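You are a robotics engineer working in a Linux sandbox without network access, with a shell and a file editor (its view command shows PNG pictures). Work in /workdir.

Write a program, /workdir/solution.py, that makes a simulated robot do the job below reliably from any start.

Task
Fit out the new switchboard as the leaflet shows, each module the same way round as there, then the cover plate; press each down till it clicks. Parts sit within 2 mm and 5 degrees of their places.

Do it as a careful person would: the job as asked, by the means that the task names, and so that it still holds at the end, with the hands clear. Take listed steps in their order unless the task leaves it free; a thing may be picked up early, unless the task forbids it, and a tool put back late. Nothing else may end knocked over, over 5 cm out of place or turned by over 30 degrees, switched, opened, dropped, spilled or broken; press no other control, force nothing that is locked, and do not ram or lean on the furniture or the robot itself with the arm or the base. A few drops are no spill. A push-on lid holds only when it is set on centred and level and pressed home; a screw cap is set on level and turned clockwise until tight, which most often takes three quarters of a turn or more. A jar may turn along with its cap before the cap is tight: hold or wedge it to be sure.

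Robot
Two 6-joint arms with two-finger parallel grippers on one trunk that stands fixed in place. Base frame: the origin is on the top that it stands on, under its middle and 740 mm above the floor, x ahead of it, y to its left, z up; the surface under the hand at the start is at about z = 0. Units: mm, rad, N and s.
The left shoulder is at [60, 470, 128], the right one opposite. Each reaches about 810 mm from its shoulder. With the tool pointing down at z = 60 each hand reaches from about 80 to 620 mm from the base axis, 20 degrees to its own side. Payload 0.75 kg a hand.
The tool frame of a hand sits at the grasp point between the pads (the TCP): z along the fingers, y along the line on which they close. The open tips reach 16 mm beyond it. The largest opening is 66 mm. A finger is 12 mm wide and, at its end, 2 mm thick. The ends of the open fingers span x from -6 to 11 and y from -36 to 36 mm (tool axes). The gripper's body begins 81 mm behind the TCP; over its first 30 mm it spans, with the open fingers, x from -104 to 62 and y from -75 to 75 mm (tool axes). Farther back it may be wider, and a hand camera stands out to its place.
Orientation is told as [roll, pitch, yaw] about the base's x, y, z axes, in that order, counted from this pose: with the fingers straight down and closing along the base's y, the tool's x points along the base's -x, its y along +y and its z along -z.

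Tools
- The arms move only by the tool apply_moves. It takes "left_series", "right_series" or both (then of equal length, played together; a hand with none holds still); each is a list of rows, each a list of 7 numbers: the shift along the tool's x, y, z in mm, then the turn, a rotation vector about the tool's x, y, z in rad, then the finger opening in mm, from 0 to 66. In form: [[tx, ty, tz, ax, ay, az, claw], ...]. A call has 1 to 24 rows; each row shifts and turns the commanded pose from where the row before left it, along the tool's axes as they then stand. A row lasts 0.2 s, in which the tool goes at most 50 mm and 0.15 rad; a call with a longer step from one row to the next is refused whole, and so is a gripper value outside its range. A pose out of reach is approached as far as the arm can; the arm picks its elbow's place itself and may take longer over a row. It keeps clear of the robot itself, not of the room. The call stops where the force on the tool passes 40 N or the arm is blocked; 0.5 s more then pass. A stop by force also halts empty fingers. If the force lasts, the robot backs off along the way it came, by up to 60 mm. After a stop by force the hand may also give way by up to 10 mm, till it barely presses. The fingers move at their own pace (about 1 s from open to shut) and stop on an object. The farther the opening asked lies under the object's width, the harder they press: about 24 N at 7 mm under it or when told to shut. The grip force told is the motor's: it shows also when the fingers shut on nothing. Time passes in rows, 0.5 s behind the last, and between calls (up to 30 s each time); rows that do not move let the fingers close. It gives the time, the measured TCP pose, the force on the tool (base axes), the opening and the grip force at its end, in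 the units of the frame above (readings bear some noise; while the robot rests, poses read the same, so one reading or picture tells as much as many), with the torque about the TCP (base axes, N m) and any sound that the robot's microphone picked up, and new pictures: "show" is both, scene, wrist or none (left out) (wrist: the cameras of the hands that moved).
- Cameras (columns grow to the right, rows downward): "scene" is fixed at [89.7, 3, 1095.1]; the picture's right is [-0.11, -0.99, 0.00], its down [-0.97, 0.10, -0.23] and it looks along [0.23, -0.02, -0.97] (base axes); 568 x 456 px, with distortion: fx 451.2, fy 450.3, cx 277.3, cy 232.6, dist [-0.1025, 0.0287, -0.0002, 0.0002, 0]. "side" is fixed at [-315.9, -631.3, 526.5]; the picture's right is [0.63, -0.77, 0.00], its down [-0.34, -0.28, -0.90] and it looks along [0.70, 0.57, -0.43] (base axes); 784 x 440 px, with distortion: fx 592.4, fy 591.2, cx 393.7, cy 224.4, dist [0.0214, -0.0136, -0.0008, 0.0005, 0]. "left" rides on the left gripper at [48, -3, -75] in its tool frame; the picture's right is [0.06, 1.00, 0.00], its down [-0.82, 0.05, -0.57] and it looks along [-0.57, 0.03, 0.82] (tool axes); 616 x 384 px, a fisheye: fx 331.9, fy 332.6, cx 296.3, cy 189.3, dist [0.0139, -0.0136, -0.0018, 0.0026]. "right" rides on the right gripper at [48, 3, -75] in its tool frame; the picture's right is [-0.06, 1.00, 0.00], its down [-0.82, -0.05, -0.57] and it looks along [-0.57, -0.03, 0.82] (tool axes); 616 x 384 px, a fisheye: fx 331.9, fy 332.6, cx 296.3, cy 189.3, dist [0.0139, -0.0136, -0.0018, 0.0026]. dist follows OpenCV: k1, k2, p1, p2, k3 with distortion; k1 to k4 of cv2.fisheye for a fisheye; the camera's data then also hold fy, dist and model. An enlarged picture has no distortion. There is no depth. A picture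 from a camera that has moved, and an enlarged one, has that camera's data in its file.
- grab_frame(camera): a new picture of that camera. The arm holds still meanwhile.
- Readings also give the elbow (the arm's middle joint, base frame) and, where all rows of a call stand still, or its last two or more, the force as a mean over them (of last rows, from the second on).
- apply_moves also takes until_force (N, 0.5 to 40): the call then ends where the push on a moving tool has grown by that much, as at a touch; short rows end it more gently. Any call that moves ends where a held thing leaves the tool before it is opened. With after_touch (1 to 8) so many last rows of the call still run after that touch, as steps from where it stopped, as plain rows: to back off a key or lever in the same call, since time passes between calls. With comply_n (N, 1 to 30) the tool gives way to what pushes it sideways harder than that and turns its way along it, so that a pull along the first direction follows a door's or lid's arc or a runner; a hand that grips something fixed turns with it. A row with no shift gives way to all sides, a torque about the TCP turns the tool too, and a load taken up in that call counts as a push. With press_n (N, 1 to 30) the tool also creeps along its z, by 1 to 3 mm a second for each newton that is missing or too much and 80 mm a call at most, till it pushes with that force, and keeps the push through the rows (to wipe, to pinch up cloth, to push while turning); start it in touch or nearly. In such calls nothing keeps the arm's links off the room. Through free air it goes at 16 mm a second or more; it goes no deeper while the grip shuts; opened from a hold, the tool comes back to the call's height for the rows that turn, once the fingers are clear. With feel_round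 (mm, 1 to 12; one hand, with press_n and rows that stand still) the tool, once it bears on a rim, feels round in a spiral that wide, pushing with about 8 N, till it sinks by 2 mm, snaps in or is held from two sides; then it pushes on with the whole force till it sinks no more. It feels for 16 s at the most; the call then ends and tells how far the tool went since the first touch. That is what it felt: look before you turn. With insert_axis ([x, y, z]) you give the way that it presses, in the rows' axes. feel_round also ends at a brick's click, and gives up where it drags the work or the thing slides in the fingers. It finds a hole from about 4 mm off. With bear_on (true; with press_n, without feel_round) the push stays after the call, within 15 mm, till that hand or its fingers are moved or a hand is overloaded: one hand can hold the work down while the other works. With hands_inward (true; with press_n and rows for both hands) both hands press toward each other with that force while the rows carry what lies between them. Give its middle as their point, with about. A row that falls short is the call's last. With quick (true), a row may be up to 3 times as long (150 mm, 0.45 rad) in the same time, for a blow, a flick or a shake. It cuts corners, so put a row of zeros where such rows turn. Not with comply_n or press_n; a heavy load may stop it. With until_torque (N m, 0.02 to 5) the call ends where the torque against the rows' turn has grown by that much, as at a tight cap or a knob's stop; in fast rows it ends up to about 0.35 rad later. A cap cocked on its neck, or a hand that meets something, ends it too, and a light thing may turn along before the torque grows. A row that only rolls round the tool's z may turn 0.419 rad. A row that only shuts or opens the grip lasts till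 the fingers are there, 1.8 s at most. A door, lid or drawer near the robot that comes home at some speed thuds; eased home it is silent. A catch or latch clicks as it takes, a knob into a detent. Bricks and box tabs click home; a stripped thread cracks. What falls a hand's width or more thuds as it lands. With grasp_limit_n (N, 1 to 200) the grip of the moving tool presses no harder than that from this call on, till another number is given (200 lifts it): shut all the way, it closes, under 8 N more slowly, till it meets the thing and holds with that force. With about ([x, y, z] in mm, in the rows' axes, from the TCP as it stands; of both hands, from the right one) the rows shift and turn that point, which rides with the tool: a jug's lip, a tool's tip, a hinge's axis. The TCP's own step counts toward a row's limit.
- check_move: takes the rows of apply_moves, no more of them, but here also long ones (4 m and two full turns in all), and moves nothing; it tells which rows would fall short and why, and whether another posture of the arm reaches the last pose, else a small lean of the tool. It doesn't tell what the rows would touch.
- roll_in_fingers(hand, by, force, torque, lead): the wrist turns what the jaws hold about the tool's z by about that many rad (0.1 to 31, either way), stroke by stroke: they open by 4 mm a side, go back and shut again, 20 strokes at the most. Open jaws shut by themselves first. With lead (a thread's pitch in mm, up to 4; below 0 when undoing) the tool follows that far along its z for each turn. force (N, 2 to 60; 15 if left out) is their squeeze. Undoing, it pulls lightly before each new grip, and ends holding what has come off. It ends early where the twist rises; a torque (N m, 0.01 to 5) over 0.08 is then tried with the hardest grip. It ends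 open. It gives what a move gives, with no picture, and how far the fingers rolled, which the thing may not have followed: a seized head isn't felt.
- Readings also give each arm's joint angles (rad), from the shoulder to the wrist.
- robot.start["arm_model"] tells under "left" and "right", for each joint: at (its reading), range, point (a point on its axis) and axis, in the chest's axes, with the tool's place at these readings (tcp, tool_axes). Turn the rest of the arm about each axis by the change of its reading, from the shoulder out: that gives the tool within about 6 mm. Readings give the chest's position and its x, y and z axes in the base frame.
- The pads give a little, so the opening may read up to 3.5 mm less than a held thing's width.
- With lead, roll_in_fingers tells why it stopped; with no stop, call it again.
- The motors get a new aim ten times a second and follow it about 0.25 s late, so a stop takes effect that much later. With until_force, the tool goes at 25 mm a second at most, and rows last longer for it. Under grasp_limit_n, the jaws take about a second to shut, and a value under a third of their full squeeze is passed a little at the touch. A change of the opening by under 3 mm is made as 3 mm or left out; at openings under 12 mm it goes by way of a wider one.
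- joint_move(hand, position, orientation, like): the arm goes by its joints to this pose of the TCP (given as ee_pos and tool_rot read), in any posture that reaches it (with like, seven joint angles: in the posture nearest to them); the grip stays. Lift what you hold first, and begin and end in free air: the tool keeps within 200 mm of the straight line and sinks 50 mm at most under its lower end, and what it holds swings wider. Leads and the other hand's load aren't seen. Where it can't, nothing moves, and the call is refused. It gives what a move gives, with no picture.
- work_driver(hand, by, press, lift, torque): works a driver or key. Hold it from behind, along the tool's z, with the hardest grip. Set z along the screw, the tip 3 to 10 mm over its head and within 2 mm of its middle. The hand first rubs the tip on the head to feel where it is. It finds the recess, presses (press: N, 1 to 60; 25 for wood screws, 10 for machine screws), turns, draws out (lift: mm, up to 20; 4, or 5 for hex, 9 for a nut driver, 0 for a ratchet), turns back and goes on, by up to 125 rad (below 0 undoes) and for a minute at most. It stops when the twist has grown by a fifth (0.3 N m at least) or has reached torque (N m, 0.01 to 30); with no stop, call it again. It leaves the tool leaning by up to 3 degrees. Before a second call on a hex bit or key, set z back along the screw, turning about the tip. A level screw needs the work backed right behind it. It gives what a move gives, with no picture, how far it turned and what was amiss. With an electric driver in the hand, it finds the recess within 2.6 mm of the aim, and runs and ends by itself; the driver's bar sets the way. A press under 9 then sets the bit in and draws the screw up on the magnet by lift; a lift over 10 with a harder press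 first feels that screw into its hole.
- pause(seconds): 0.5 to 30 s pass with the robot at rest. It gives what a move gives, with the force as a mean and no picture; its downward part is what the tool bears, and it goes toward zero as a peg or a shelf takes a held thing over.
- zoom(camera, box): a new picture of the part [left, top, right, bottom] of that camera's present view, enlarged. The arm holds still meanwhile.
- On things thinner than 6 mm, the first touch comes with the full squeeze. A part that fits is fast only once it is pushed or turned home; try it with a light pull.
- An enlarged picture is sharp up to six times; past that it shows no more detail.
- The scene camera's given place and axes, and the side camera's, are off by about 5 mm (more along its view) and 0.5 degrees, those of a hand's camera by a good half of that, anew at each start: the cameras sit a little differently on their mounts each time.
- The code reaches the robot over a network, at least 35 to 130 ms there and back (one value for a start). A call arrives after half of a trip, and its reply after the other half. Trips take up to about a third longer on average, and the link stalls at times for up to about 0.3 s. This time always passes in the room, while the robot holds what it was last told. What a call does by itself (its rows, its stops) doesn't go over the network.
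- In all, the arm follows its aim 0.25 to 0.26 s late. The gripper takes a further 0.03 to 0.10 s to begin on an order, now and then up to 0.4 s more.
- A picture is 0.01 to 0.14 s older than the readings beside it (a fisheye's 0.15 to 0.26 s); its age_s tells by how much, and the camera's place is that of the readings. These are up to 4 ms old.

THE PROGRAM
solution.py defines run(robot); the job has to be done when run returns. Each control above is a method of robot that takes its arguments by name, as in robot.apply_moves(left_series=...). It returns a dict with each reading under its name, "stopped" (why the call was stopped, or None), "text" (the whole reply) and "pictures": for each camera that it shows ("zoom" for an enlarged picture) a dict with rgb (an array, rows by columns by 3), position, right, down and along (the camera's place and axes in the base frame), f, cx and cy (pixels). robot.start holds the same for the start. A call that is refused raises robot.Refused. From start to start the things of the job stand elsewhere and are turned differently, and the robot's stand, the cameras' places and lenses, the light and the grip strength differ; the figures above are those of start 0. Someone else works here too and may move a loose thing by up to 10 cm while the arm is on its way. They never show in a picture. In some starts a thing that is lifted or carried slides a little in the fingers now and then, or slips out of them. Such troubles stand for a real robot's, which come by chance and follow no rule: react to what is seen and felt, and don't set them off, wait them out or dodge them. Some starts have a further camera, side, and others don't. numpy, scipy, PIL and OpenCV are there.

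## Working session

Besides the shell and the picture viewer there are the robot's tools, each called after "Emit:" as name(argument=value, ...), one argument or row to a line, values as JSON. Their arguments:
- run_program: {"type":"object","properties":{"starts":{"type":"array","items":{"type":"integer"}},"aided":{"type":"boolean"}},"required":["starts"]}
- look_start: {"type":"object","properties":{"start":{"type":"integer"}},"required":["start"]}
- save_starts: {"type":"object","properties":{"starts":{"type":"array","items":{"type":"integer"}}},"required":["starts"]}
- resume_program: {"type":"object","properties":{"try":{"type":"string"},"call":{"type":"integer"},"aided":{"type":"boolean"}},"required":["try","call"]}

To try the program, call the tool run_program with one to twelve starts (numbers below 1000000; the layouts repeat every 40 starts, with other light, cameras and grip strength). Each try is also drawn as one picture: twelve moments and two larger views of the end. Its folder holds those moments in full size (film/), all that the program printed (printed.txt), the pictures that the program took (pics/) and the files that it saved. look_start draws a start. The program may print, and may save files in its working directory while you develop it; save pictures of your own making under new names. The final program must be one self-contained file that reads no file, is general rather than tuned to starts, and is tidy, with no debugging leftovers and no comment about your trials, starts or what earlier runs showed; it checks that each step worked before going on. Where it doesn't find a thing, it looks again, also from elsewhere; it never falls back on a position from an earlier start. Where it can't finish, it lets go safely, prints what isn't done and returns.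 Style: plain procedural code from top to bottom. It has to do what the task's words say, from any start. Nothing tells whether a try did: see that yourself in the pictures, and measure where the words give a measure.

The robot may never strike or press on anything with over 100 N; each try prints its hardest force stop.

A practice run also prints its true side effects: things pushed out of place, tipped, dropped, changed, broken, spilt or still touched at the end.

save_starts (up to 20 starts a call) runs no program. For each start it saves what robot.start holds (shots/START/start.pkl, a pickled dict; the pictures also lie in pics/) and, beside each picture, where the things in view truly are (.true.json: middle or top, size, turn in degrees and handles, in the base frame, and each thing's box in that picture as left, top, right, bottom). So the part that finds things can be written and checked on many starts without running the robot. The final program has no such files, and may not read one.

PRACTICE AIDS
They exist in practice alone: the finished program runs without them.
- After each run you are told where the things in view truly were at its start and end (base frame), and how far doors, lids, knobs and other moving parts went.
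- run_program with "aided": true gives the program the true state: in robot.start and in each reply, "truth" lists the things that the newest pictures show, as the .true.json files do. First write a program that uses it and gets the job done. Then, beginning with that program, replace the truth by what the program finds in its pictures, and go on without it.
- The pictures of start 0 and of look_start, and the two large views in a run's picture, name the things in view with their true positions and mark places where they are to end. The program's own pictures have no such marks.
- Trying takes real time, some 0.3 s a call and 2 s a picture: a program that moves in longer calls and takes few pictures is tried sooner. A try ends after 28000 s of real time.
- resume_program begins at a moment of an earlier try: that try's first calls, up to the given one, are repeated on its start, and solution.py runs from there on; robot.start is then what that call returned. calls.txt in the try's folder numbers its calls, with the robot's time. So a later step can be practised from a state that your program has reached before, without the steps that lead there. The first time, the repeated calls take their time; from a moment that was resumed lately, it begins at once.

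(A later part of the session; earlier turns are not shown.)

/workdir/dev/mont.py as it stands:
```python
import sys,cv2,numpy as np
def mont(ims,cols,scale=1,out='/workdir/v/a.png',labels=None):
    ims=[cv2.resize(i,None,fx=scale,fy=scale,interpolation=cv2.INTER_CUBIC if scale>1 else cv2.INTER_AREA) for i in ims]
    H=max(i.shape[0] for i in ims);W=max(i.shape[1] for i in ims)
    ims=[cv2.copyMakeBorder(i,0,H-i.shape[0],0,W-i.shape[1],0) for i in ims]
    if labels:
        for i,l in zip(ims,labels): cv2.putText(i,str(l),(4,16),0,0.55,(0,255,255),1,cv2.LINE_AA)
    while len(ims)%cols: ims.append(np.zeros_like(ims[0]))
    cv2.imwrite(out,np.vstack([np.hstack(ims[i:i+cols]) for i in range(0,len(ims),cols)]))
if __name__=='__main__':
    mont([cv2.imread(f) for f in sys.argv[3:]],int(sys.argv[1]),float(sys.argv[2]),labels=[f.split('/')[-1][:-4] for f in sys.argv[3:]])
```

View /workdir/v/a.png

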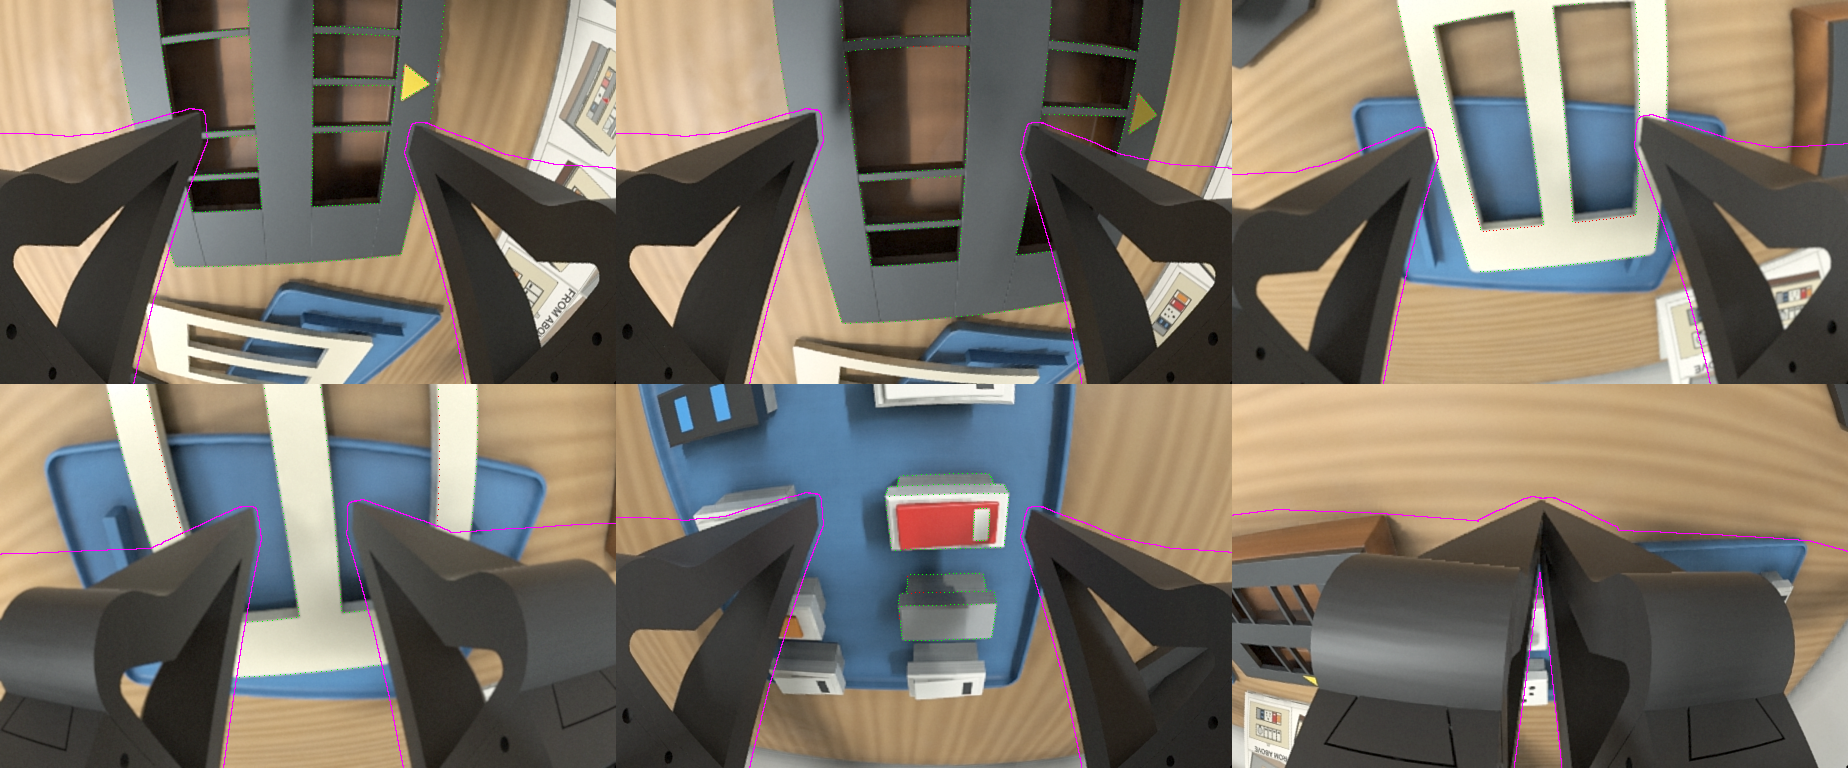

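```bash
cd /workdir && ls -la . src dev runs && cat src/a_geom.py src/b_shapes.py
```

```text
.:
total 44
drwxr-xr-x  9 agent agent 4096 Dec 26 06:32 .
drwxr-xr-x 22 root  root  4096 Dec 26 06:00 ..
drwxr-xr-x  2 agent agent 4096 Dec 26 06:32 dev
drwxr-xr-x  2 agent agent 4096 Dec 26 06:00 pics
drwxr-xr-x 12 agent agent 4096 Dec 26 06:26 runs
drwxr-xr-x 42 agent agent 4096 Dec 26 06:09 shots
-rw-r--r--  1 agent agent 3453 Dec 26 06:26 solution.py
drwxr-xr-x  2 agent agent 4096 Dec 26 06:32 src
drwxr-xr-x  3 agent agent 4096 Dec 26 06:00 start0
drwxr-xr-x  2 agent agent 4096 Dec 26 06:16 v

dev:
total 32
drwxr-xr-x 2 agent agent 4096 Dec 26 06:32 .
drwxr-xr-x 9 agent agent 4096 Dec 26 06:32 ..
-rw-r--r-- 1 agent agent 1132 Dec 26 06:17 cam.py
-rw-r--r-- 1 agent agent 1912 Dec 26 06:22 fit0.py
-rw-r--r-- 1 agent agent 1168 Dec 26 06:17 kin.py
-rw-r--r-- 1 agent agent 1717 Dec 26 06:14 lib0.py
-rw-r--r-- 1 agent agent  779 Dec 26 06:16 mont.py
-rw-r--r-- 1 agent agent 1360 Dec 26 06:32 viz.py

runs:
total 48
drwxr-xr-x 12 agent agent 4096 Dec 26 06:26 .
drwxr-xr-x  9 agent agent 4096 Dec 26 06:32 ..
drwxr-xr-x  4 agent agent 4096 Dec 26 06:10 003_start26
drwxr-xr-x  4 agent agent 4096 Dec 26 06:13 004_start1
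drwxr-xr-x  4 agent agent 4096 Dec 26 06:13 004_start11
drwxr-xr-x  4 agent agent 4096 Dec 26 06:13 004_start13
drwxr-xr-x  4 agent agent 4096 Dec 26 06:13 004_start19
drwxr-xr-x  4 agent agent 4096 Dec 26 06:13 004_start25
drwxr-xr-x  4 agent agent 4096 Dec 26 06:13 004_start30
drwxr-xr-x  4 agent agent 4096 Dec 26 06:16 005_start0
drwxr-xr-x  4 agent agent 4096 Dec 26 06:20 006_start0
drwxr-xr-x  4 agent agent 4096 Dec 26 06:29 007_start0

src:
total 36
drwxr-xr-x 2 agent agent  4096 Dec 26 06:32 .
drwxr-xr-x 9 agent agent  4096 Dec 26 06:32 ..
-rw-r--r-- 1 agent agent  2439 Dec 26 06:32 a_geom.py
-rw-r--r-- 1 agent agent  8274 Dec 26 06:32 b_shapes.py
-rw-r--r-- 1 agent agent 11251 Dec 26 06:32 c_vision.py
import cv2
import numpy as np
from scipy.spatial.transform import Rotation

# ---------------------------------------------------------------- geometry

UP = np.array([0.0, 0.0, 1.0])
DOWN_AXES = np.diag([-1.0, 1.0, -1.0])


def turn(vector):
    return cv2.Rodrigues(np.asarray(vector, float))[0]


def turn_vector(matrix):
    return Rotation.from_matrix(matrix).as_rotvec()


def frame(position=(0, 0, 0), axes=None):
    pose = np.eye(4)
    pose[:3, 3] = position
    if axes is not None:
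        pose[:3, :3] = axes
    return pose


def flat(x, y, z, yaw=0.0):
    return frame((x, y, z), turn((0, 0, yaw)))


def nudge(six):
    return frame(six[:3], turn(six[3:]))


def inverse(pose):
    return frame(-pose[:3, :3].T @ pose[:3, 3], pose[:3, :3].T)


def apply(pose, points):
    return np.asarray(points, float) @ pose[:3, :3].T + pose[:3, 3]


def as_six(pose):
    return np.r_[pose[:3, 3], turn_vector(pose[:3, :3])]


def yaw_of(pose):
    return np.arctan2(pose[1, 0] - pose[0, 1], pose[0, 0] + pose[1, 1])


def tilt_of(pose):
    return np.arccos(np.clip(pose[2, 2], -1, 1))


def wrap(angle):
    return (angle + np.pi) % (2 * np.pi) - np.pi


def shifted(pose, shift):
    return frame(pose[:3, 3] + shift, pose[:3, :3])


def norm(vector):
    return float(np.linalg.norm(vector))


def stated_camera(picture):
    u, _, v = np.linalg.svd(np.c_[picture["right"], picture["down"], picture["along"]])
    return frame(picture["position"], u @ v)


def project(picture, points):
    """Pixels of points that are given in the camera's frame."""
    x, y, z = points[..., 0], points[..., 1], points[..., 2]
    k = picture.get("dist")
    if picture.get("model") == "fisheye":
        radius = np.hypot(x, y) + 1e-9
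        angle = np.minimum(np.arctan2(radius, z), 1.5)
        a2 = angle * angle
        scale = angle * (1 + a2 * (k[0] + a2 * (k[1] + a2 * (k[2] + a2 * k[3])))) / radius
        a, b = x * scale, y * scale
    else:
        a, b = x / np.maximum(z, 1e-3), y / np.maximum(z, 1e-3)
        if k is not None:
            r2 = np.minimum(a * a + b * b, 1.2)
            scale = 1 + r2 * (k[0] + r2 * (k[1] + r2 * k[4]))
            a, b = (a * scale + 2 * k[2] * a * b + k[3] * (r2 + 2 * a * a),
                    b * scale + 2 * k[3] * a * b + k[2] * (r2 + 2 * b * b))
    return np.stack([picture["cx"] + picture["f"] * a,
                     picture["cy"] + picture.get("fy", picture["f"]) * b], -1)


# ---------------------------------------------------------------- the parts
# A shape holds points on its edges, solid blocks that hide what is behind them, and
# coloured spots. An edge with a tone is higher in that mix of red, green and blue on
# its inner side; an edge without one takes any contrast.

BOX_TOP = 47.0
TRAY_FLOOR = 4.0
BODY = 18.0
CAP = 10.0
PITCH = 23.5
ROW = 33.0
COVER_THICK = 8.0
WIDE = ("fan", "socket")

# The leaflet's steps: kind and middle of its slot, with the box's triangle toward +y.
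LEAFLET = [("white", -2.5 * PITCH, ROW), ("white", -1.5 * PITCH, ROW),
           ("white", -0.5 * PITCH, ROW), ("white", 0.5 * PITCH, ROW), ("fan", 2 * PITCH, ROW),
           ("pilot", -2.5 * PITCH, -ROW), ("red", -1.5 * PITCH, -ROW), ("socket", 0.0, -ROW),
           ("charger", 1.5 * PITCH, -ROW), ("blank", 2.5 * PITCH, -ROW)]

ANY = (0.0, 0.0, 0.0)
DARKER = (-0.58, -0.58, -0.58)
LIGHTER = (0.58, 0.58, 0.58)
SLATE = (-0.5, 0.0, 1.3)


def line(a, b, inward=UP, tone=ANY, weight=1.0, step=2.0):
    a, b = np.array(a, float), np.array(b, float)
    length = norm(b - a)
    trim = min(1.5, 0.25 * length)
    places = np.linspace(trim, length - trim, max(2, int(length / step)))
    along = (b - a) / length
    return [np.r_[a + along * s, along, inward, tone, weight] for s in places]


def outline(x0, x1, y0, y1, z, tone=ANY, weight=1.0, hole=False, step=2.0):
    corners = np.array([(x0, y0, z), (x1, y0, z), (x1, y1, z), (x0, y1, z)], float)
    inward = np.array([(0, 1, 0), (-1, 0, 0), (0, -1, 0), (1, 0, 0)]) * (-1 if hole else 1)
    return sum((line(corners[i], corners[(i + 1) % 4], inward[i], tone, weight, step)
                for i in range(4)), [])


def circle(x, y, z, radius, tone=ANY, weight=1.0):
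    edges = []
    for angle in np.linspace(0, 2 * np.pi, max(8, int(3 * radius)), endpoint=False):
        out = np.array([np.cos(angle), np.sin(angle), 0])
        edges.append(np.r_[(x, y, z) + radius * out, np.cross(UP, out), -out, tone, weight])
    return edges


def uprights(half_x, half_y, z0, z1):
    return sum((line((x * half_x, y * half_y, z0), (x * half_x, y * half_y, z1), (-x, -y, 0))
                for x in (-1, 1) for y in (-1, 1)), [])


def block(half_x, half_y, z0, z1, x=0.0, y=0.0):
    return [(x - half_x, y - half_y, z0), (x + half_x, y + half_y, z1)]


def spots(colour, xs, ys, z):
    return [(colour, x, y, z) for x in xs for y in ys]


def shape(edges, blocks=(), coloured=()):
    return {"edges": np.array(edges), "blocks": np.array(blocks, float).reshape(-1, 2, 3),
            "colours": [spot[0] for spot in coloured],
            "spots": np.array([spot[1:] for spot in coloured], float).reshape(-1, 3)}


def half_width(kind):
    return 23.25 if kind in WIDE else 11.5


def module_shape(kind):
    """Origin: middle of the cap's underside. The mark of a switch is toward -y."""
    w = half_width(kind)
    edges = (outline(-w, w, -22, 22, 8.9) + outline(-w, w, -22, 22, 0) + uprights(w, 22, 0, 8.9)
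             + outline(1.7 - w, w - 1.7, -19, 19, -16.3) + uprights(w - 1.7, 19, -16.3, 0))
    blocks = [block(w, 22, 0, 8.9), block(w - 1.2, 20.8, 0, CAP), block(w - 1.7, 19, -16.3, 0)]
    rim = spots("white", (-4, 4), (-19.8, 19.8), CAP)
    if kind == "white":
        edges += outline(-6.6, 6.6, -15, -9.4, 11.3, DARKER, step=1.2)
        blocks.append(block(8.5, 9, CAP, 12.6, y=9))
        coloured = spots("black", (-4, 0, 4), (-12.2,), 11.3) + spots("white", (-4, 4), (-3, 4, 12), 12)
    elif kind == "red":
        edges += outline(-6.6, 6.6, -15, -9.4, 11.3, (0, 0.7, 0.7), step=1.2)
        blocks.append(block(8.5, 9, CAP, 12.6, y=9))
        coloured = spots("white", (-4, 0, 4), (-12.2,), 11.3) + spots("red", (-4, 4), (-3, 4, 12), 12)
    elif kind == "pilot":
        edges += outline(-7.4, 7.4, -14, 14, 11.2, (0, 0, -1), 0.3)
        coloured = rim + spots("orange", (-3, 3), (-9, 0, 9), 12.4)
    elif kind == "charger":
        edges += outline(-6.6, 6.6, 6, 12, 10.3, (0, 0.5, 0.9), step=1.2)
        edges += outline(-6.6, 6.6, -12, -6, 10.3, (0, 0.5, 0.9), step=1.2)
        coloured = spots("blue", (-3, 3), (-9, 9), 10.3) + spots("black", (-4, 4), (-17, 0, 17), CAP)
    elif kind == "socket":
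        holes = [(0, 11, 3.8), (-8.5, -0.7, 2.4), (8.5, -0.7, 2.4), (-9.5, -11.2, 3), (9.5, -11.2, 3)]
        edges += sum((circle(x, y, 10.15, radius, DARKER) for x, y, radius in holes), [])
        coloured = ([("black", x, y, CAP) for x, y, _ in holes] + spots("white", (-17, 17), (-17, 0, 17), CAP)
                    + spots("white", (-9.5, 9.5), (11,), CAP) + spots("white", (0,), (-11, 0), CAP))
    elif kind == "fan":
        edges += outline(-6.6, 6.6, -19.75, -15.25, 10.15, DARKER, step=1.2)
        blocks += [block(13.7, 7, CAP, 21), block(7, 13.7, CAP, 21), block(11, 11, CAP, 21)]
        coloured = (spots("black", (-4, 0, 4), (-17.5,), CAP) + spots("white", (-18, 18), (-17, 17), CAP)
                    + spots("white", (0,), (18,), CAP) + spots("white", (-6, 6), (-6, 6), 21))
    else:
        coloured = spots("grey", (-6, 0, 6), (-16, -5, 5, 16), CAP)
    return shape(edges, blocks, coloured)


MODULES = {kind: module_shape(kind) for kind, _, _ in LEAFLET}


def box_shape(filled=0):
    """Origin: middle of the top. The first `filled` slots hold their modules."""
    edges = outline(-112.5, 112.5, -73.5, 73.5, 0, (-0.7, 0, 0.7), step=3)
    corners = np.array([(-9, 55.5, 0.2), (9, 55.5, 0.2), (0, 70.2, 0.2)])
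    for i in range(3):
        a, b = corners[i], corners[(i + 1) % 3]
        edges += line(a, b, np.cross(UP, b - a) / norm(b - a), (0.7, 0.7, 0))
    blocks = []
    coloured = (spots("yellow", (-3, 0, 3), (58, 60), 0) + spots("slate", (-95, -50, 50, 95), (-63, 0, 63), 0)
                + spots("slate", (0,), (-63, 0), 0) + spots("slate", (-90, 90), (-33, 33), 0))
    for step, (kind, x, y) in enumerate(LEAFLET):
        if step >= filled:
            w = half_width(kind) - 1.3
            edges += outline(x - w, x + w, y - 19.5, y + 19.5, 0, SLATE, hole=True)
            continue
        part = MODULES[kind]
        top = part["edges"][part["edges"][:, 2] > 8]
        edges += list((top + np.r_[x, y, np.zeros(11)]) * np.r_[np.ones(12), 0.4])
        blocks += list(part["blocks"] + (x, y, 0))
    return shape(edges, blocks, coloured)


BOXES = [box_shape(filled) for filled in range(len(LEAFLET) + 1)]
WINDOW_X, WINDOW_NEAR, WINDOW_FAR = 71.0, 10.3, 55.7


def cover_shape():
    """Origin: middle of the underside. It is the same either way round."""
    edges = outline(-112.5, 112.5, -73.5, 73.5, COVER_THICK - 0.5, LIGHTER, step=3)
    edges = [edge for edge in edges if abs(edge[0]) < 107 or abs(edge[1]) < 68]
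    blocks = [block(112.5, WINDOW_NEAR, 0, COVER_THICK - 0.5)]
    for side in (-1, 1):
        y0, y1 = sorted((side * WINDOW_NEAR, side * WINDOW_FAR))
        edges += outline(-WINDOW_X, WINDOW_X, y0, y1, COVER_THICK, LIGHTER, hole=True, step=2.5)
        blocks.append(block(112.5, (73.5 - WINDOW_FAR) / 2, 0, COVER_THICK - 0.5, y=side * (73.5 + WINDOW_FAR) / 2))
        blocks.append(block((112.5 - WINDOW_X) / 2, 73.5, 0, COVER_THICK - 0.5, x=side * (112.5 + WINDOW_X) / 2))
    coloured = (spots("cream", (-92, -45, 0, 45, 92), (-65, 0, 65), COVER_THICK)
                + spots("cream", (-92, 92), (-33, 33), COVER_THICK))
    return shape(edges, blocks, coloured)


COVER = cover_shape()

# A finger's outline in the tool's frame, with y counted from its pad.
TIP = np.array([2.9, 0.0, 16.6])
FINGER_EDGES = np.array([[(7.3, 0.0, 17.0), (-1.45, -0.2, 16.4)], [(-1.45, -0.2, 16.4), (-22.0, 5.5, -41.0)],
                         [(7.9, 3.1, 16.8), (15.8, 17.7, -20.5)]])
FINGER_OUTLINE = np.array([(-42, 11, -96), (-1.45, -0.2, 16.4), (7.3, 0, 17), (7.9, 3.1, 16.8), (14, 14.4, -12),
                           (25, 7, -35), (27, 45, -35), (35, 90, -60), (10, 60, -100)], float)


def finger_points(points, side, gap):
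    return (points + (0, gap / 2, 0)) * (1, side, 1)


def fingers_shape(gap):
    edges = []
    for side in (-1, 1):
        for ends, step in zip(FINGER_EDGES, (0.8, 2.5, 2.0)):
            a, b = finger_points(ends, side, gap)
            edges += line(a, b, finger_points(np.array([0, 8.0, -10]), side, gap) - a, DARKER, step=step)
    return shape(edges)
```

```bash
cd /workdir && cat src/c_vision.py dev/lib0.py dev/viz.py dev/kin.py
```

```text
# ---------------------------------------------------------------- seeing
# A view is a picture with "pose" (its camera in the base frame, as well as that is
# known), "pixels" (its colours as floats) and "free" (1 where no finger is in the way).


def make_view(picture, pose=None):
    view = dict(picture)
    view["pose"] = stated_camera(picture) if pose is None else pose
    view["pixels"] = picture["rgb"].astype(np.float32)
    view["free"] = np.ones(picture["rgb"].shape[:2], np.uint8)
    return view


def mask_fingers(view, mount, gap):
    steps = np.linspace(0, 1, 8)[None, :, None]
    ring = FINGER_OUTLINE[:, None] * (1 - steps) + np.roll(FINGER_OUTLINE, -1, 0)[:, None] * steps
    for side in (-1, 1):
        pixels = project(view, apply(inverse(mount), finger_points(ring.reshape(-1, 3), side, gap)))
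        polygon = [np.clip(pixels, -5000, 5000).round().astype(np.int32)]
        cv2.fillPoly(view["free"], polygon, 0)
        cv2.polylines(view["free"], polygon, True, 0, int(view["f"] / 45))


def sample(image, pixels):
    pixels = pixels.astype(np.float32).reshape(len(pixels), -1, 2)
    return cv2.remap(image, pixels[..., 0], pixels[..., 1], cv2.INTER_LINEAR)


def hidden(points, eye, blocks, margin):
    """Which points lie behind one of the blocks, each grown by the margin."""
    if not len(blocks) or not len(points):
        return np.zeros(len(points), bool)
    ray = (eye - points + 1e-9)[:, None]
    a = (blocks[None, :, 0] - margin - points[:, None]) / ray
    b = (blocks[None, :, 1] + margin - points[:, None]) / ray
    enter, leave = np.minimum(a, b).max(2), np.maximum(a, b).min(2)
    return ((leave > np.maximum(enter, 0)) & (enter < 1)).any(1)


def in_sight(view, part, pose, points, others=()):
    """Which of a part's points the view shows. Others: (shape, pose) that may be in front."""
    world = apply(pose, points)
    local = apply(inverse(view["pose"]), world)
    pixels = project(view, local)
    height, width = view["free"].shape
    seen = (local[:, 2] > 10) & (pixels > 3).all(1) & (pixels < (width - 4, height - 4)).all(1)
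    seen[seen] = view["free"][pixels[seen, 1].astype(int), pixels[seen, 0].astype(int)] > 0
    eye = view["pose"][:3, 3]
    seen &= ~hidden(points, apply(inverse(pose), eye), part["blocks"], -0.12)
    for other, place in others:
        back = inverse(place)
        seen &= ~hidden(apply(back, world), apply(back, eye), other["blocks"], 1.2)
    return seen


def find_edges(view, part, pose, reach, others=()):
    """Looks up to `reach` pixels across each edge in sight for the picture's own edge."""
    edges = part["edges"][in_sight(view, part, pose, part["edges"][:, :3], others)]
    if not len(edges):
        return edges, np.zeros((0, 2)), np.zeros((0, 2)), np.zeros(0)
    to_camera = inverse(view["pose"]) @ pose
    pixels = project(view, apply(to_camera, edges[:, :3]))
    along = project(view, apply(to_camera, edges[:, :3] + 0.1 * edges[:, 3:6])) - pixels
    along /= np.linalg.norm(along, axis=1, keepdims=True) + 1e-9
    across = along[:, ::-1] * (1, -1)
    inner = project(view, apply(to_camera, edges[:, :3] + 0.01 * edges[:, 6:9])) - pixels
    across *= np.where((inner * across).sum(1) < 0, -1, 1)[:, None]
    offsets = np.arange(-reach - 1.5, reach + 1.51, 0.5)
    grid = pixels[:, None] + across[:, None] * offsets[None, :, None]
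    profile = sum(sample(view["pixels"], grid + k * along[:, None]) for k in (-1.8, -0.6, 0.6, 1.8)) / 4
    slope = profile[:, 4:] - profile[:, :-4]
    offsets = offsets[2:-2]
    toned = edges[:, 9:12].any(1)[:, None]
    strength = np.where(toned, (slope * edges[:, None, 9:12]).sum(2), np.linalg.norm(slope, axis=2))
    strength *= sample(view["free"], grid[:, 2:-2]) > 0
    middle = strength[:, 1:-1]
    peak = (middle >= strength[:, :-2]) & (middle > strength[:, 2:]) & (middle > 0)
    merit = peak * np.sqrt(np.abs(middle)) * np.exp(-0.5 * (offsets[1:-1] / reach) ** 2)
    index, rows = merit.argmax(1) + 1, np.arange(len(edges))
    before, best, after = (strength[rows, index + k] for k in (-1, 0, 1))
    offset = offsets[index] + 0.25 * (before - after) / np.minimum(before - 2 * best + after, -1e-6)
    floor = 2.5 + 0.025 * profile.mean((1, 2))
    trust = np.clip((best / floor - 1) / 1.5, 0, 1) * (merit.max(1) > 0)
    return edges, pixels + across * np.where(trust > 0, offset, 0)[:, None], across, trust


def fit(views, part, guess, spread, reaches=(8, 4, 2, 1.5), others=(), start=None):
    """Fits a part's edges to the views. Spread: how far (mm and rad, in the part's axes) it
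    may be from the guess. Gives the pose, the share of the edges in sight that were matched,
    their number and the pose's remaining uncertainty."""
    pose = guess if start is None else start
    prior = np.diag(1 / np.square(spread))
    normal, matched, total = prior, 0.0, 0
    for reach in reaches:
        found = [(view, *find_edges(view, part, pose, reach, others)) for view in views]
        total = sum(len(entry[1]) for entry in found)
        for _ in range(4):
            normal, slope, matched = prior.copy(), -prior @ as_six(inverse(guess) @ pose), 0.0
            for view, edges, targets, across, trust in found:
                to_camera = inverse(view["pose"]) @ pose
                points = edges[:, :3]
                pixels = project(view, apply(to_camera, points))
                error = ((targets - pixels) * across).sum(1)
                pull = np.stack([((project(view, apply(to_camera, points + 0.01 * axis)) - pixels)
                                  * across).sum(1) / 0.01 for axis in np.eye(3)], 1)
                jacobian = np.c_[pull, np.cross(points, pull)]
                scale = 0.3 * reach
                weight = trust * edges[:, 12] / (1 + (error / scale) ** 2) ** 2 / (2 * scale) ** 2
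                normal += jacobian.T @ (jacobian * weight[:, None])
                slope += jacobian.T @ (weight * error)
                matched += (trust * (np.abs(error) < 1.0)).sum()
            pose = pose @ nudge(np.linalg.solve(normal, slope))
    return {"pose": pose, "share": matched / max(total, 1), "count": matched,
            "doubt": np.sqrt(np.diag(np.linalg.inv(normal)))}


def colour_likeness(pixels, colour):
    """From 0 to 1: how much each pixel looks like the named colour, in light or shade."""
    red, green, blue = (pixels[..., k] + 4.0 for k in range(3))
    warm, lime, light = np.log(red / blue), np.log(green * green / (red * blue)) / 2, green

    def within(value, low, high, soft):
        return np.clip(np.minimum(value - low, high - value) / soft + 1, 0, 1)

    warm_range, lime_range, light_range = COLOURS[colour]
    return (within(warm, *warm_range, 0.12) * within(lime, *lime_range, 0.08)
            * within(np.log(light), *np.log(light_range), 0.3))


# Ranges of log(red / blue), of green's excess over both, and of green itself.
COLOURS = {"white": ((-0.15, 0.16), (-0.05, 0.07), (115, 270)),
           "grey": ((-0.28, 0.05), (-0.05, 0.05), (70, 185)),
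           "black": ((-0.3, 0.25), (-0.08, 0.1), (4, 75)),
           "slate": ((-0.38, 0.05), (-0.05, 0.09), (28, 125)),
           "cream": ((0.06, 0.3), (0.03, 0.16), (115, 270)),
           "red": ((0.9, 4), (-2, -0.3), (4, 100)),
           "orange": ((1.0, 4), (0.05, 2), (55, 200)),
           "yellow": ((0.6, 4), (0.25, 2), (65, 270)),
           "blue": ((-2.5, -0.6), (0.0, 0.7), (75, 200))}


def colour_match(views, part, pose, others=()):
    """The worst, over the part's colours, of how well the spots in sight show that colour."""
    values = {}
    for view in views:
        seen = in_sight(view, part, pose, part["spots"] + (0, 0, 0.8), others)
        pixels = sample(view["pixels"], project(view, apply(inverse(view["pose"]) @ pose, part["spots"])))[:, 0]
        for colour, pixel, visible in zip(part["colours"], pixels, seen):
            if visible:
                values.setdefault(colour, []).append(colour_likeness(pixel, colour))
    return min((float(np.mean(each)) for each in values.values()), default=0.0)


def top_view(view, pose, half, cell):
    """The view laid onto the plane z = 0 of the pose, and where that is covered."""
    x, y = np.meshgrid(np.arange(-half[0], half[0] + 0.1, cell), np.arange(-half[1], half[1] + 0.1, cell))
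    local = apply(inverse(view["pose"]) @ pose, np.stack([x, y, 0 * x], -1))
    pixels = project(view, local)
    blur = 0.4 * cell * view["f"] / norm(view["pose"][:3, 3] - pose[:3, 3])
    image = cv2.GaussianBlur(view["pixels"], (0, 0), blur) if blur > 0.5 else view["pixels"]
    covered = (sample(view["free"].astype(np.float32), pixels) > 0.99) & (local[..., 2] > 10)
    return sample(image, pixels), cv2.erode(covered.astype(np.uint8), np.ones((3, 3), np.uint8))


def search(view, part, guess, level, span, yaws, cell, count=3):
    """Slides and turns the part's top, which is `level` above its origin, over the view:
    up to `span` (mm) along the guess's x and y and by each of the yaws. Gives the best poses."""
    edges = part["edges"][np.abs(part["edges"][:, 2] - level) < 2]
    size = int(np.ceil(np.linalg.norm(edges[:, :2], axis=1).max() / cell)) + 2
    cells = np.ceil(np.array(span) / cell) + size
    image, covered = top_view(view, guess @ frame((0, 0, level)), cells * cell, cell)
    gx, gy = (cv2.Sobel(np.sqrt(image), cv2.CV_32F, *order) for order in ((1, 0), (0, 1)))
    xx, yy, xy = (gx * gx).sum(2), (gy * gy).sum(2), (gx * gy).sum(2)
    maps = [value / (xx + yy + 12) * covered for value in (xx - yy, 2 * xy)]
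    colours = sorted(set(part["colours"]))
    maps += [(colour_likeness(image, colour) - 0.3) * covered for colour in colours]
    shape_2d = [cv2.getOptimalDFTSize(n) for n in image.shape[:2]]
    spectra = [np.fft.rfft2(cv2.GaussianBlur(m.astype(np.float32), (0, 0), 0.8), shape_2d) for m in maps]
    rows, columns = image.shape[0] - 2 * size, image.shape[1] - 2 * size
    best, best_yaw = np.full((rows, columns), -9.0), np.zeros((rows, columns))
    for yaw in yaws:
        axes = turn((0, 0, yaw))[:2, :2]
        angle = 2 * (np.arctan2(edges[:, 4], edges[:, 3]) + np.pi / 2 + yaw)
        marks = [(edges[:, :2], np.cos(angle) / len(edges)), (edges[:, :2], np.sin(angle) / len(edges))]
        for colour in colours:
            points = part["spots"][[name == colour for name in part["colours"]], :2]
            marks.append((points, 0.5 / len(points) / len(colours)))
        total = 0
        for spectrum, (points, values) in zip(spectra, marks):
            template = np.zeros((2 * size + 1, 2 * size + 1), np.float32)
            index = np.round(points @ axes.T / cell).astype(int) + size
            np.add.at(template, (index[:, 1], index[:, 0]), values)
            total = total + spectrum * np.conj(np.fft.rfft2(template, shape_2d))
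        score = np.fft.irfft2(total, shape_2d)[:rows, :columns]
        best_yaw[score > best] = yaw
        best = np.maximum(best, score)
    poses = []
    for _ in range(count):
        row, column = np.unravel_index(best.argmax(), best.shape)
        x, y = (np.array([column, row]) + size - cells) * cell
        poses.append(guess @ flat(x, y, 0, best_yaw[row, column]))
        cv2.circle(best, (int(column), int(row)), 4, -9.0, -1)
    return poses


import numpy as np, pickle
from scipy.spatial.transform import Rotation as Rot
np.set_printoptions(precision=2,suppress=True,linewidth=200)
R0=np.diag([-1.,1,-1])
LOG=[]
def T_of(p,rpy):
    T=np.eye(4);T[:3,:3]=Rot.from_euler('xyz',rpy).as_matrix()@R0;T[:3,3]=p;return T
def meas(r,h): return T_of(r[h+'_ee_pos'],r[h+'_tool_rot'])
def rows_to(A,B,g,step=40,rstep=0.12,nmin=1):
    d=B[:3,3]-A[:3,3];w=Rot.from_matrix(A[:3,:3].T@B[:3,:3]).as_rotvec()
    n=int(max(nmin,np.ceil(np.linalg.norm(d)/step),np.ceil(np.linalg.norm(w)/rstep)))
    R=A[:3,:3];rows=[]
    for i in range(n):
        rows.append([*map(float,R.T@d/n),*map(float,w/n),float(g)]);R=R@Rot.from_rotvec(w/n).as_matrix()
    return rows
S={}
def init(robot):
    S['r']=robot
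    for h in('left','right'): S[h]=meas(robot.start,h);S[h+'g']=66
    LOG.append(('start',robot.start))
def go(h,B,g=None,tag='',show='none',hold=0,step=40,quiet=False,**kw):
    if g is None:g=S[h+'g']
    rows=rows_to(S[h],B,g,step)+[[0,0,0,0,0,0,g]]*hold
    while rows:
        r=S['r'].apply_moves(**{h+'_series':rows[:24]},show=show if len(rows)<=24 else 'none',**kw);rows=rows[24:]
    S[h]=B.copy();S[h+'g']=g
    M=meas(r,h)
    LOG.append((tag,r,B.copy()))
    if not quiet: print(tag,f"t={r['time']:.1f}",'cmd',B[:3,3],'err',M[:3,3]-B[:3,3],'rot',np.degrees(Rot.from_matrix(M[:3,:3]@B[:3,:3].T).as_rotvec()),'F',r[h+'_wrist_force'],'gap',r[h+'_finger_gap'],r['stopped'] or '')
    return r
def shift(h,d):
    B=S[h].copy();B[:3,3]+=d;return B
def zoom(c,b,tag=''):
    r=S['r'].zoom(camera=c,box=b);LOG.append((tag,r));return r
def grab(c,tag=''):
    r=S['r'].grab_frame(camera=c);LOG.append((tag,r));return r
def dump(): pickle.dump(LOG,open('log.pkl','wb'))
import sys,pickle,json,glob,time
sys.path.insert(0,'/workdir/dev')
from mont import mont
exec(''.join(open(f).read() for f in sorted(glob.glob('/workdir/src/*.py'))))
np.set_printoptions(precision=2,suppress=True,linewidth=200)
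def draw(view,items,gamma=0.75,scale=1,mask=True):
    im=(255*(view['rgb'][:,:,::-1]/255.)**gamma).astype(np.uint8)
    if mask: im[cv2.morphologyEx(view['free'],cv2.MORPH_GRADIENT,np.ones((2,2),np.uint8))>0]=(255,0,255)
    im=cv2.resize(im,None,fx=scale,fy=scale,interpolation=cv2.INTER_CUBIC)
    for k,(part,pose) in enumerate(items):
        e,t,a,tr=find_edges(view,part,pose,1.5,[x for j,x in enumerate(items) if j!=k])
        px=project(view,apply(inverse(view['pose'])@pose,e[:,:3]))
        for u,v,w in zip(px,t,tr):
            cv2.circle(im,tuple(np.round((u+.5)*scale-.5).astype(int)),1 if scale>1 else 0,(0,255,0) if w>.3 and norm(u-v)<1 else (0,0,255),-1)
    return im
def truth(s):
    T={}
    for c in('scene','side','left','right'):
        for x in json.load(open(f'/workdir/shots/{s%40}/pics/000_{c}.true.json'))['things']: T[(x['name'],tuple(x['centre']))]=x
    return list(T.values())
def tpose(s,name,z):
    t=[x for x in truth(s) if x['name']==name][0];return flat(*t['centre'][:2],z,np.radians(t['yaw']))
def show6(T): return np.r_[T[:3,3],np.degrees(Rotation.from_matrix(T[:3,:3]).as_euler('xyz'))]
import numpy as np
from scipy.spatial.transform import Rotation as Rot
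JI=[0,1,3,4,5,6]
class Arm:
    def __init__(s,start,h):
        m=start['arm_model'][h];c=np.array([0,0,128.])
        s.q0=np.array(m['at'])[JI];s.p=np.array(m['point'])[JI]+c;a=np.array(m['axis'])[JI];s.a=a/np.linalg.norm(a,axis=1)[:,None]
        s.T=np.eye(4);s.T[:3,:3]=Rot.from_matrix(np.array(m['tool_axes']).T).as_matrix();s.T[:3,3]=np.array(m['tcp'])+c
    def fk(s,q,jac=False):
        M=np.eye(4);ax=[];pt=[]
        for j in range(6):
            ax.append(M[:3,:3]@s.a[j]);pt.append(M[:3,:3]@s.p[j]+M[:3,3])
            R=Rot.from_rotvec(s.a[j]*(q[j]-s.q0[j])).as_matrix();E=np.eye(4);E[:3,:3]=R;E[:3,3]=s.p[j]-R@s.p[j];M=M@E
        T=M@s.T
        if not jac:return T
        ax=np.array(ax);pt=np.array(pt)
        return T,np.vstack([np.cross(ax,T[:3,3]-pt).T,ax.T])
    def ik(s,T,q):
        q=np.array(q,float)
        for i in range(30):
            F,J=s.fk(q,True);e=np.r_[T[:3,3]-F[:3,3],Rot.from_matrix(T[:3,:3]@F[:3,:3].T).as_rotvec()]
            d=np.linalg.solve(J,e);d*=min(1,0.3/max(1e-9,abs(d).max()));q+=d
            if abs(d).max()<1e-7:break
        return q
```

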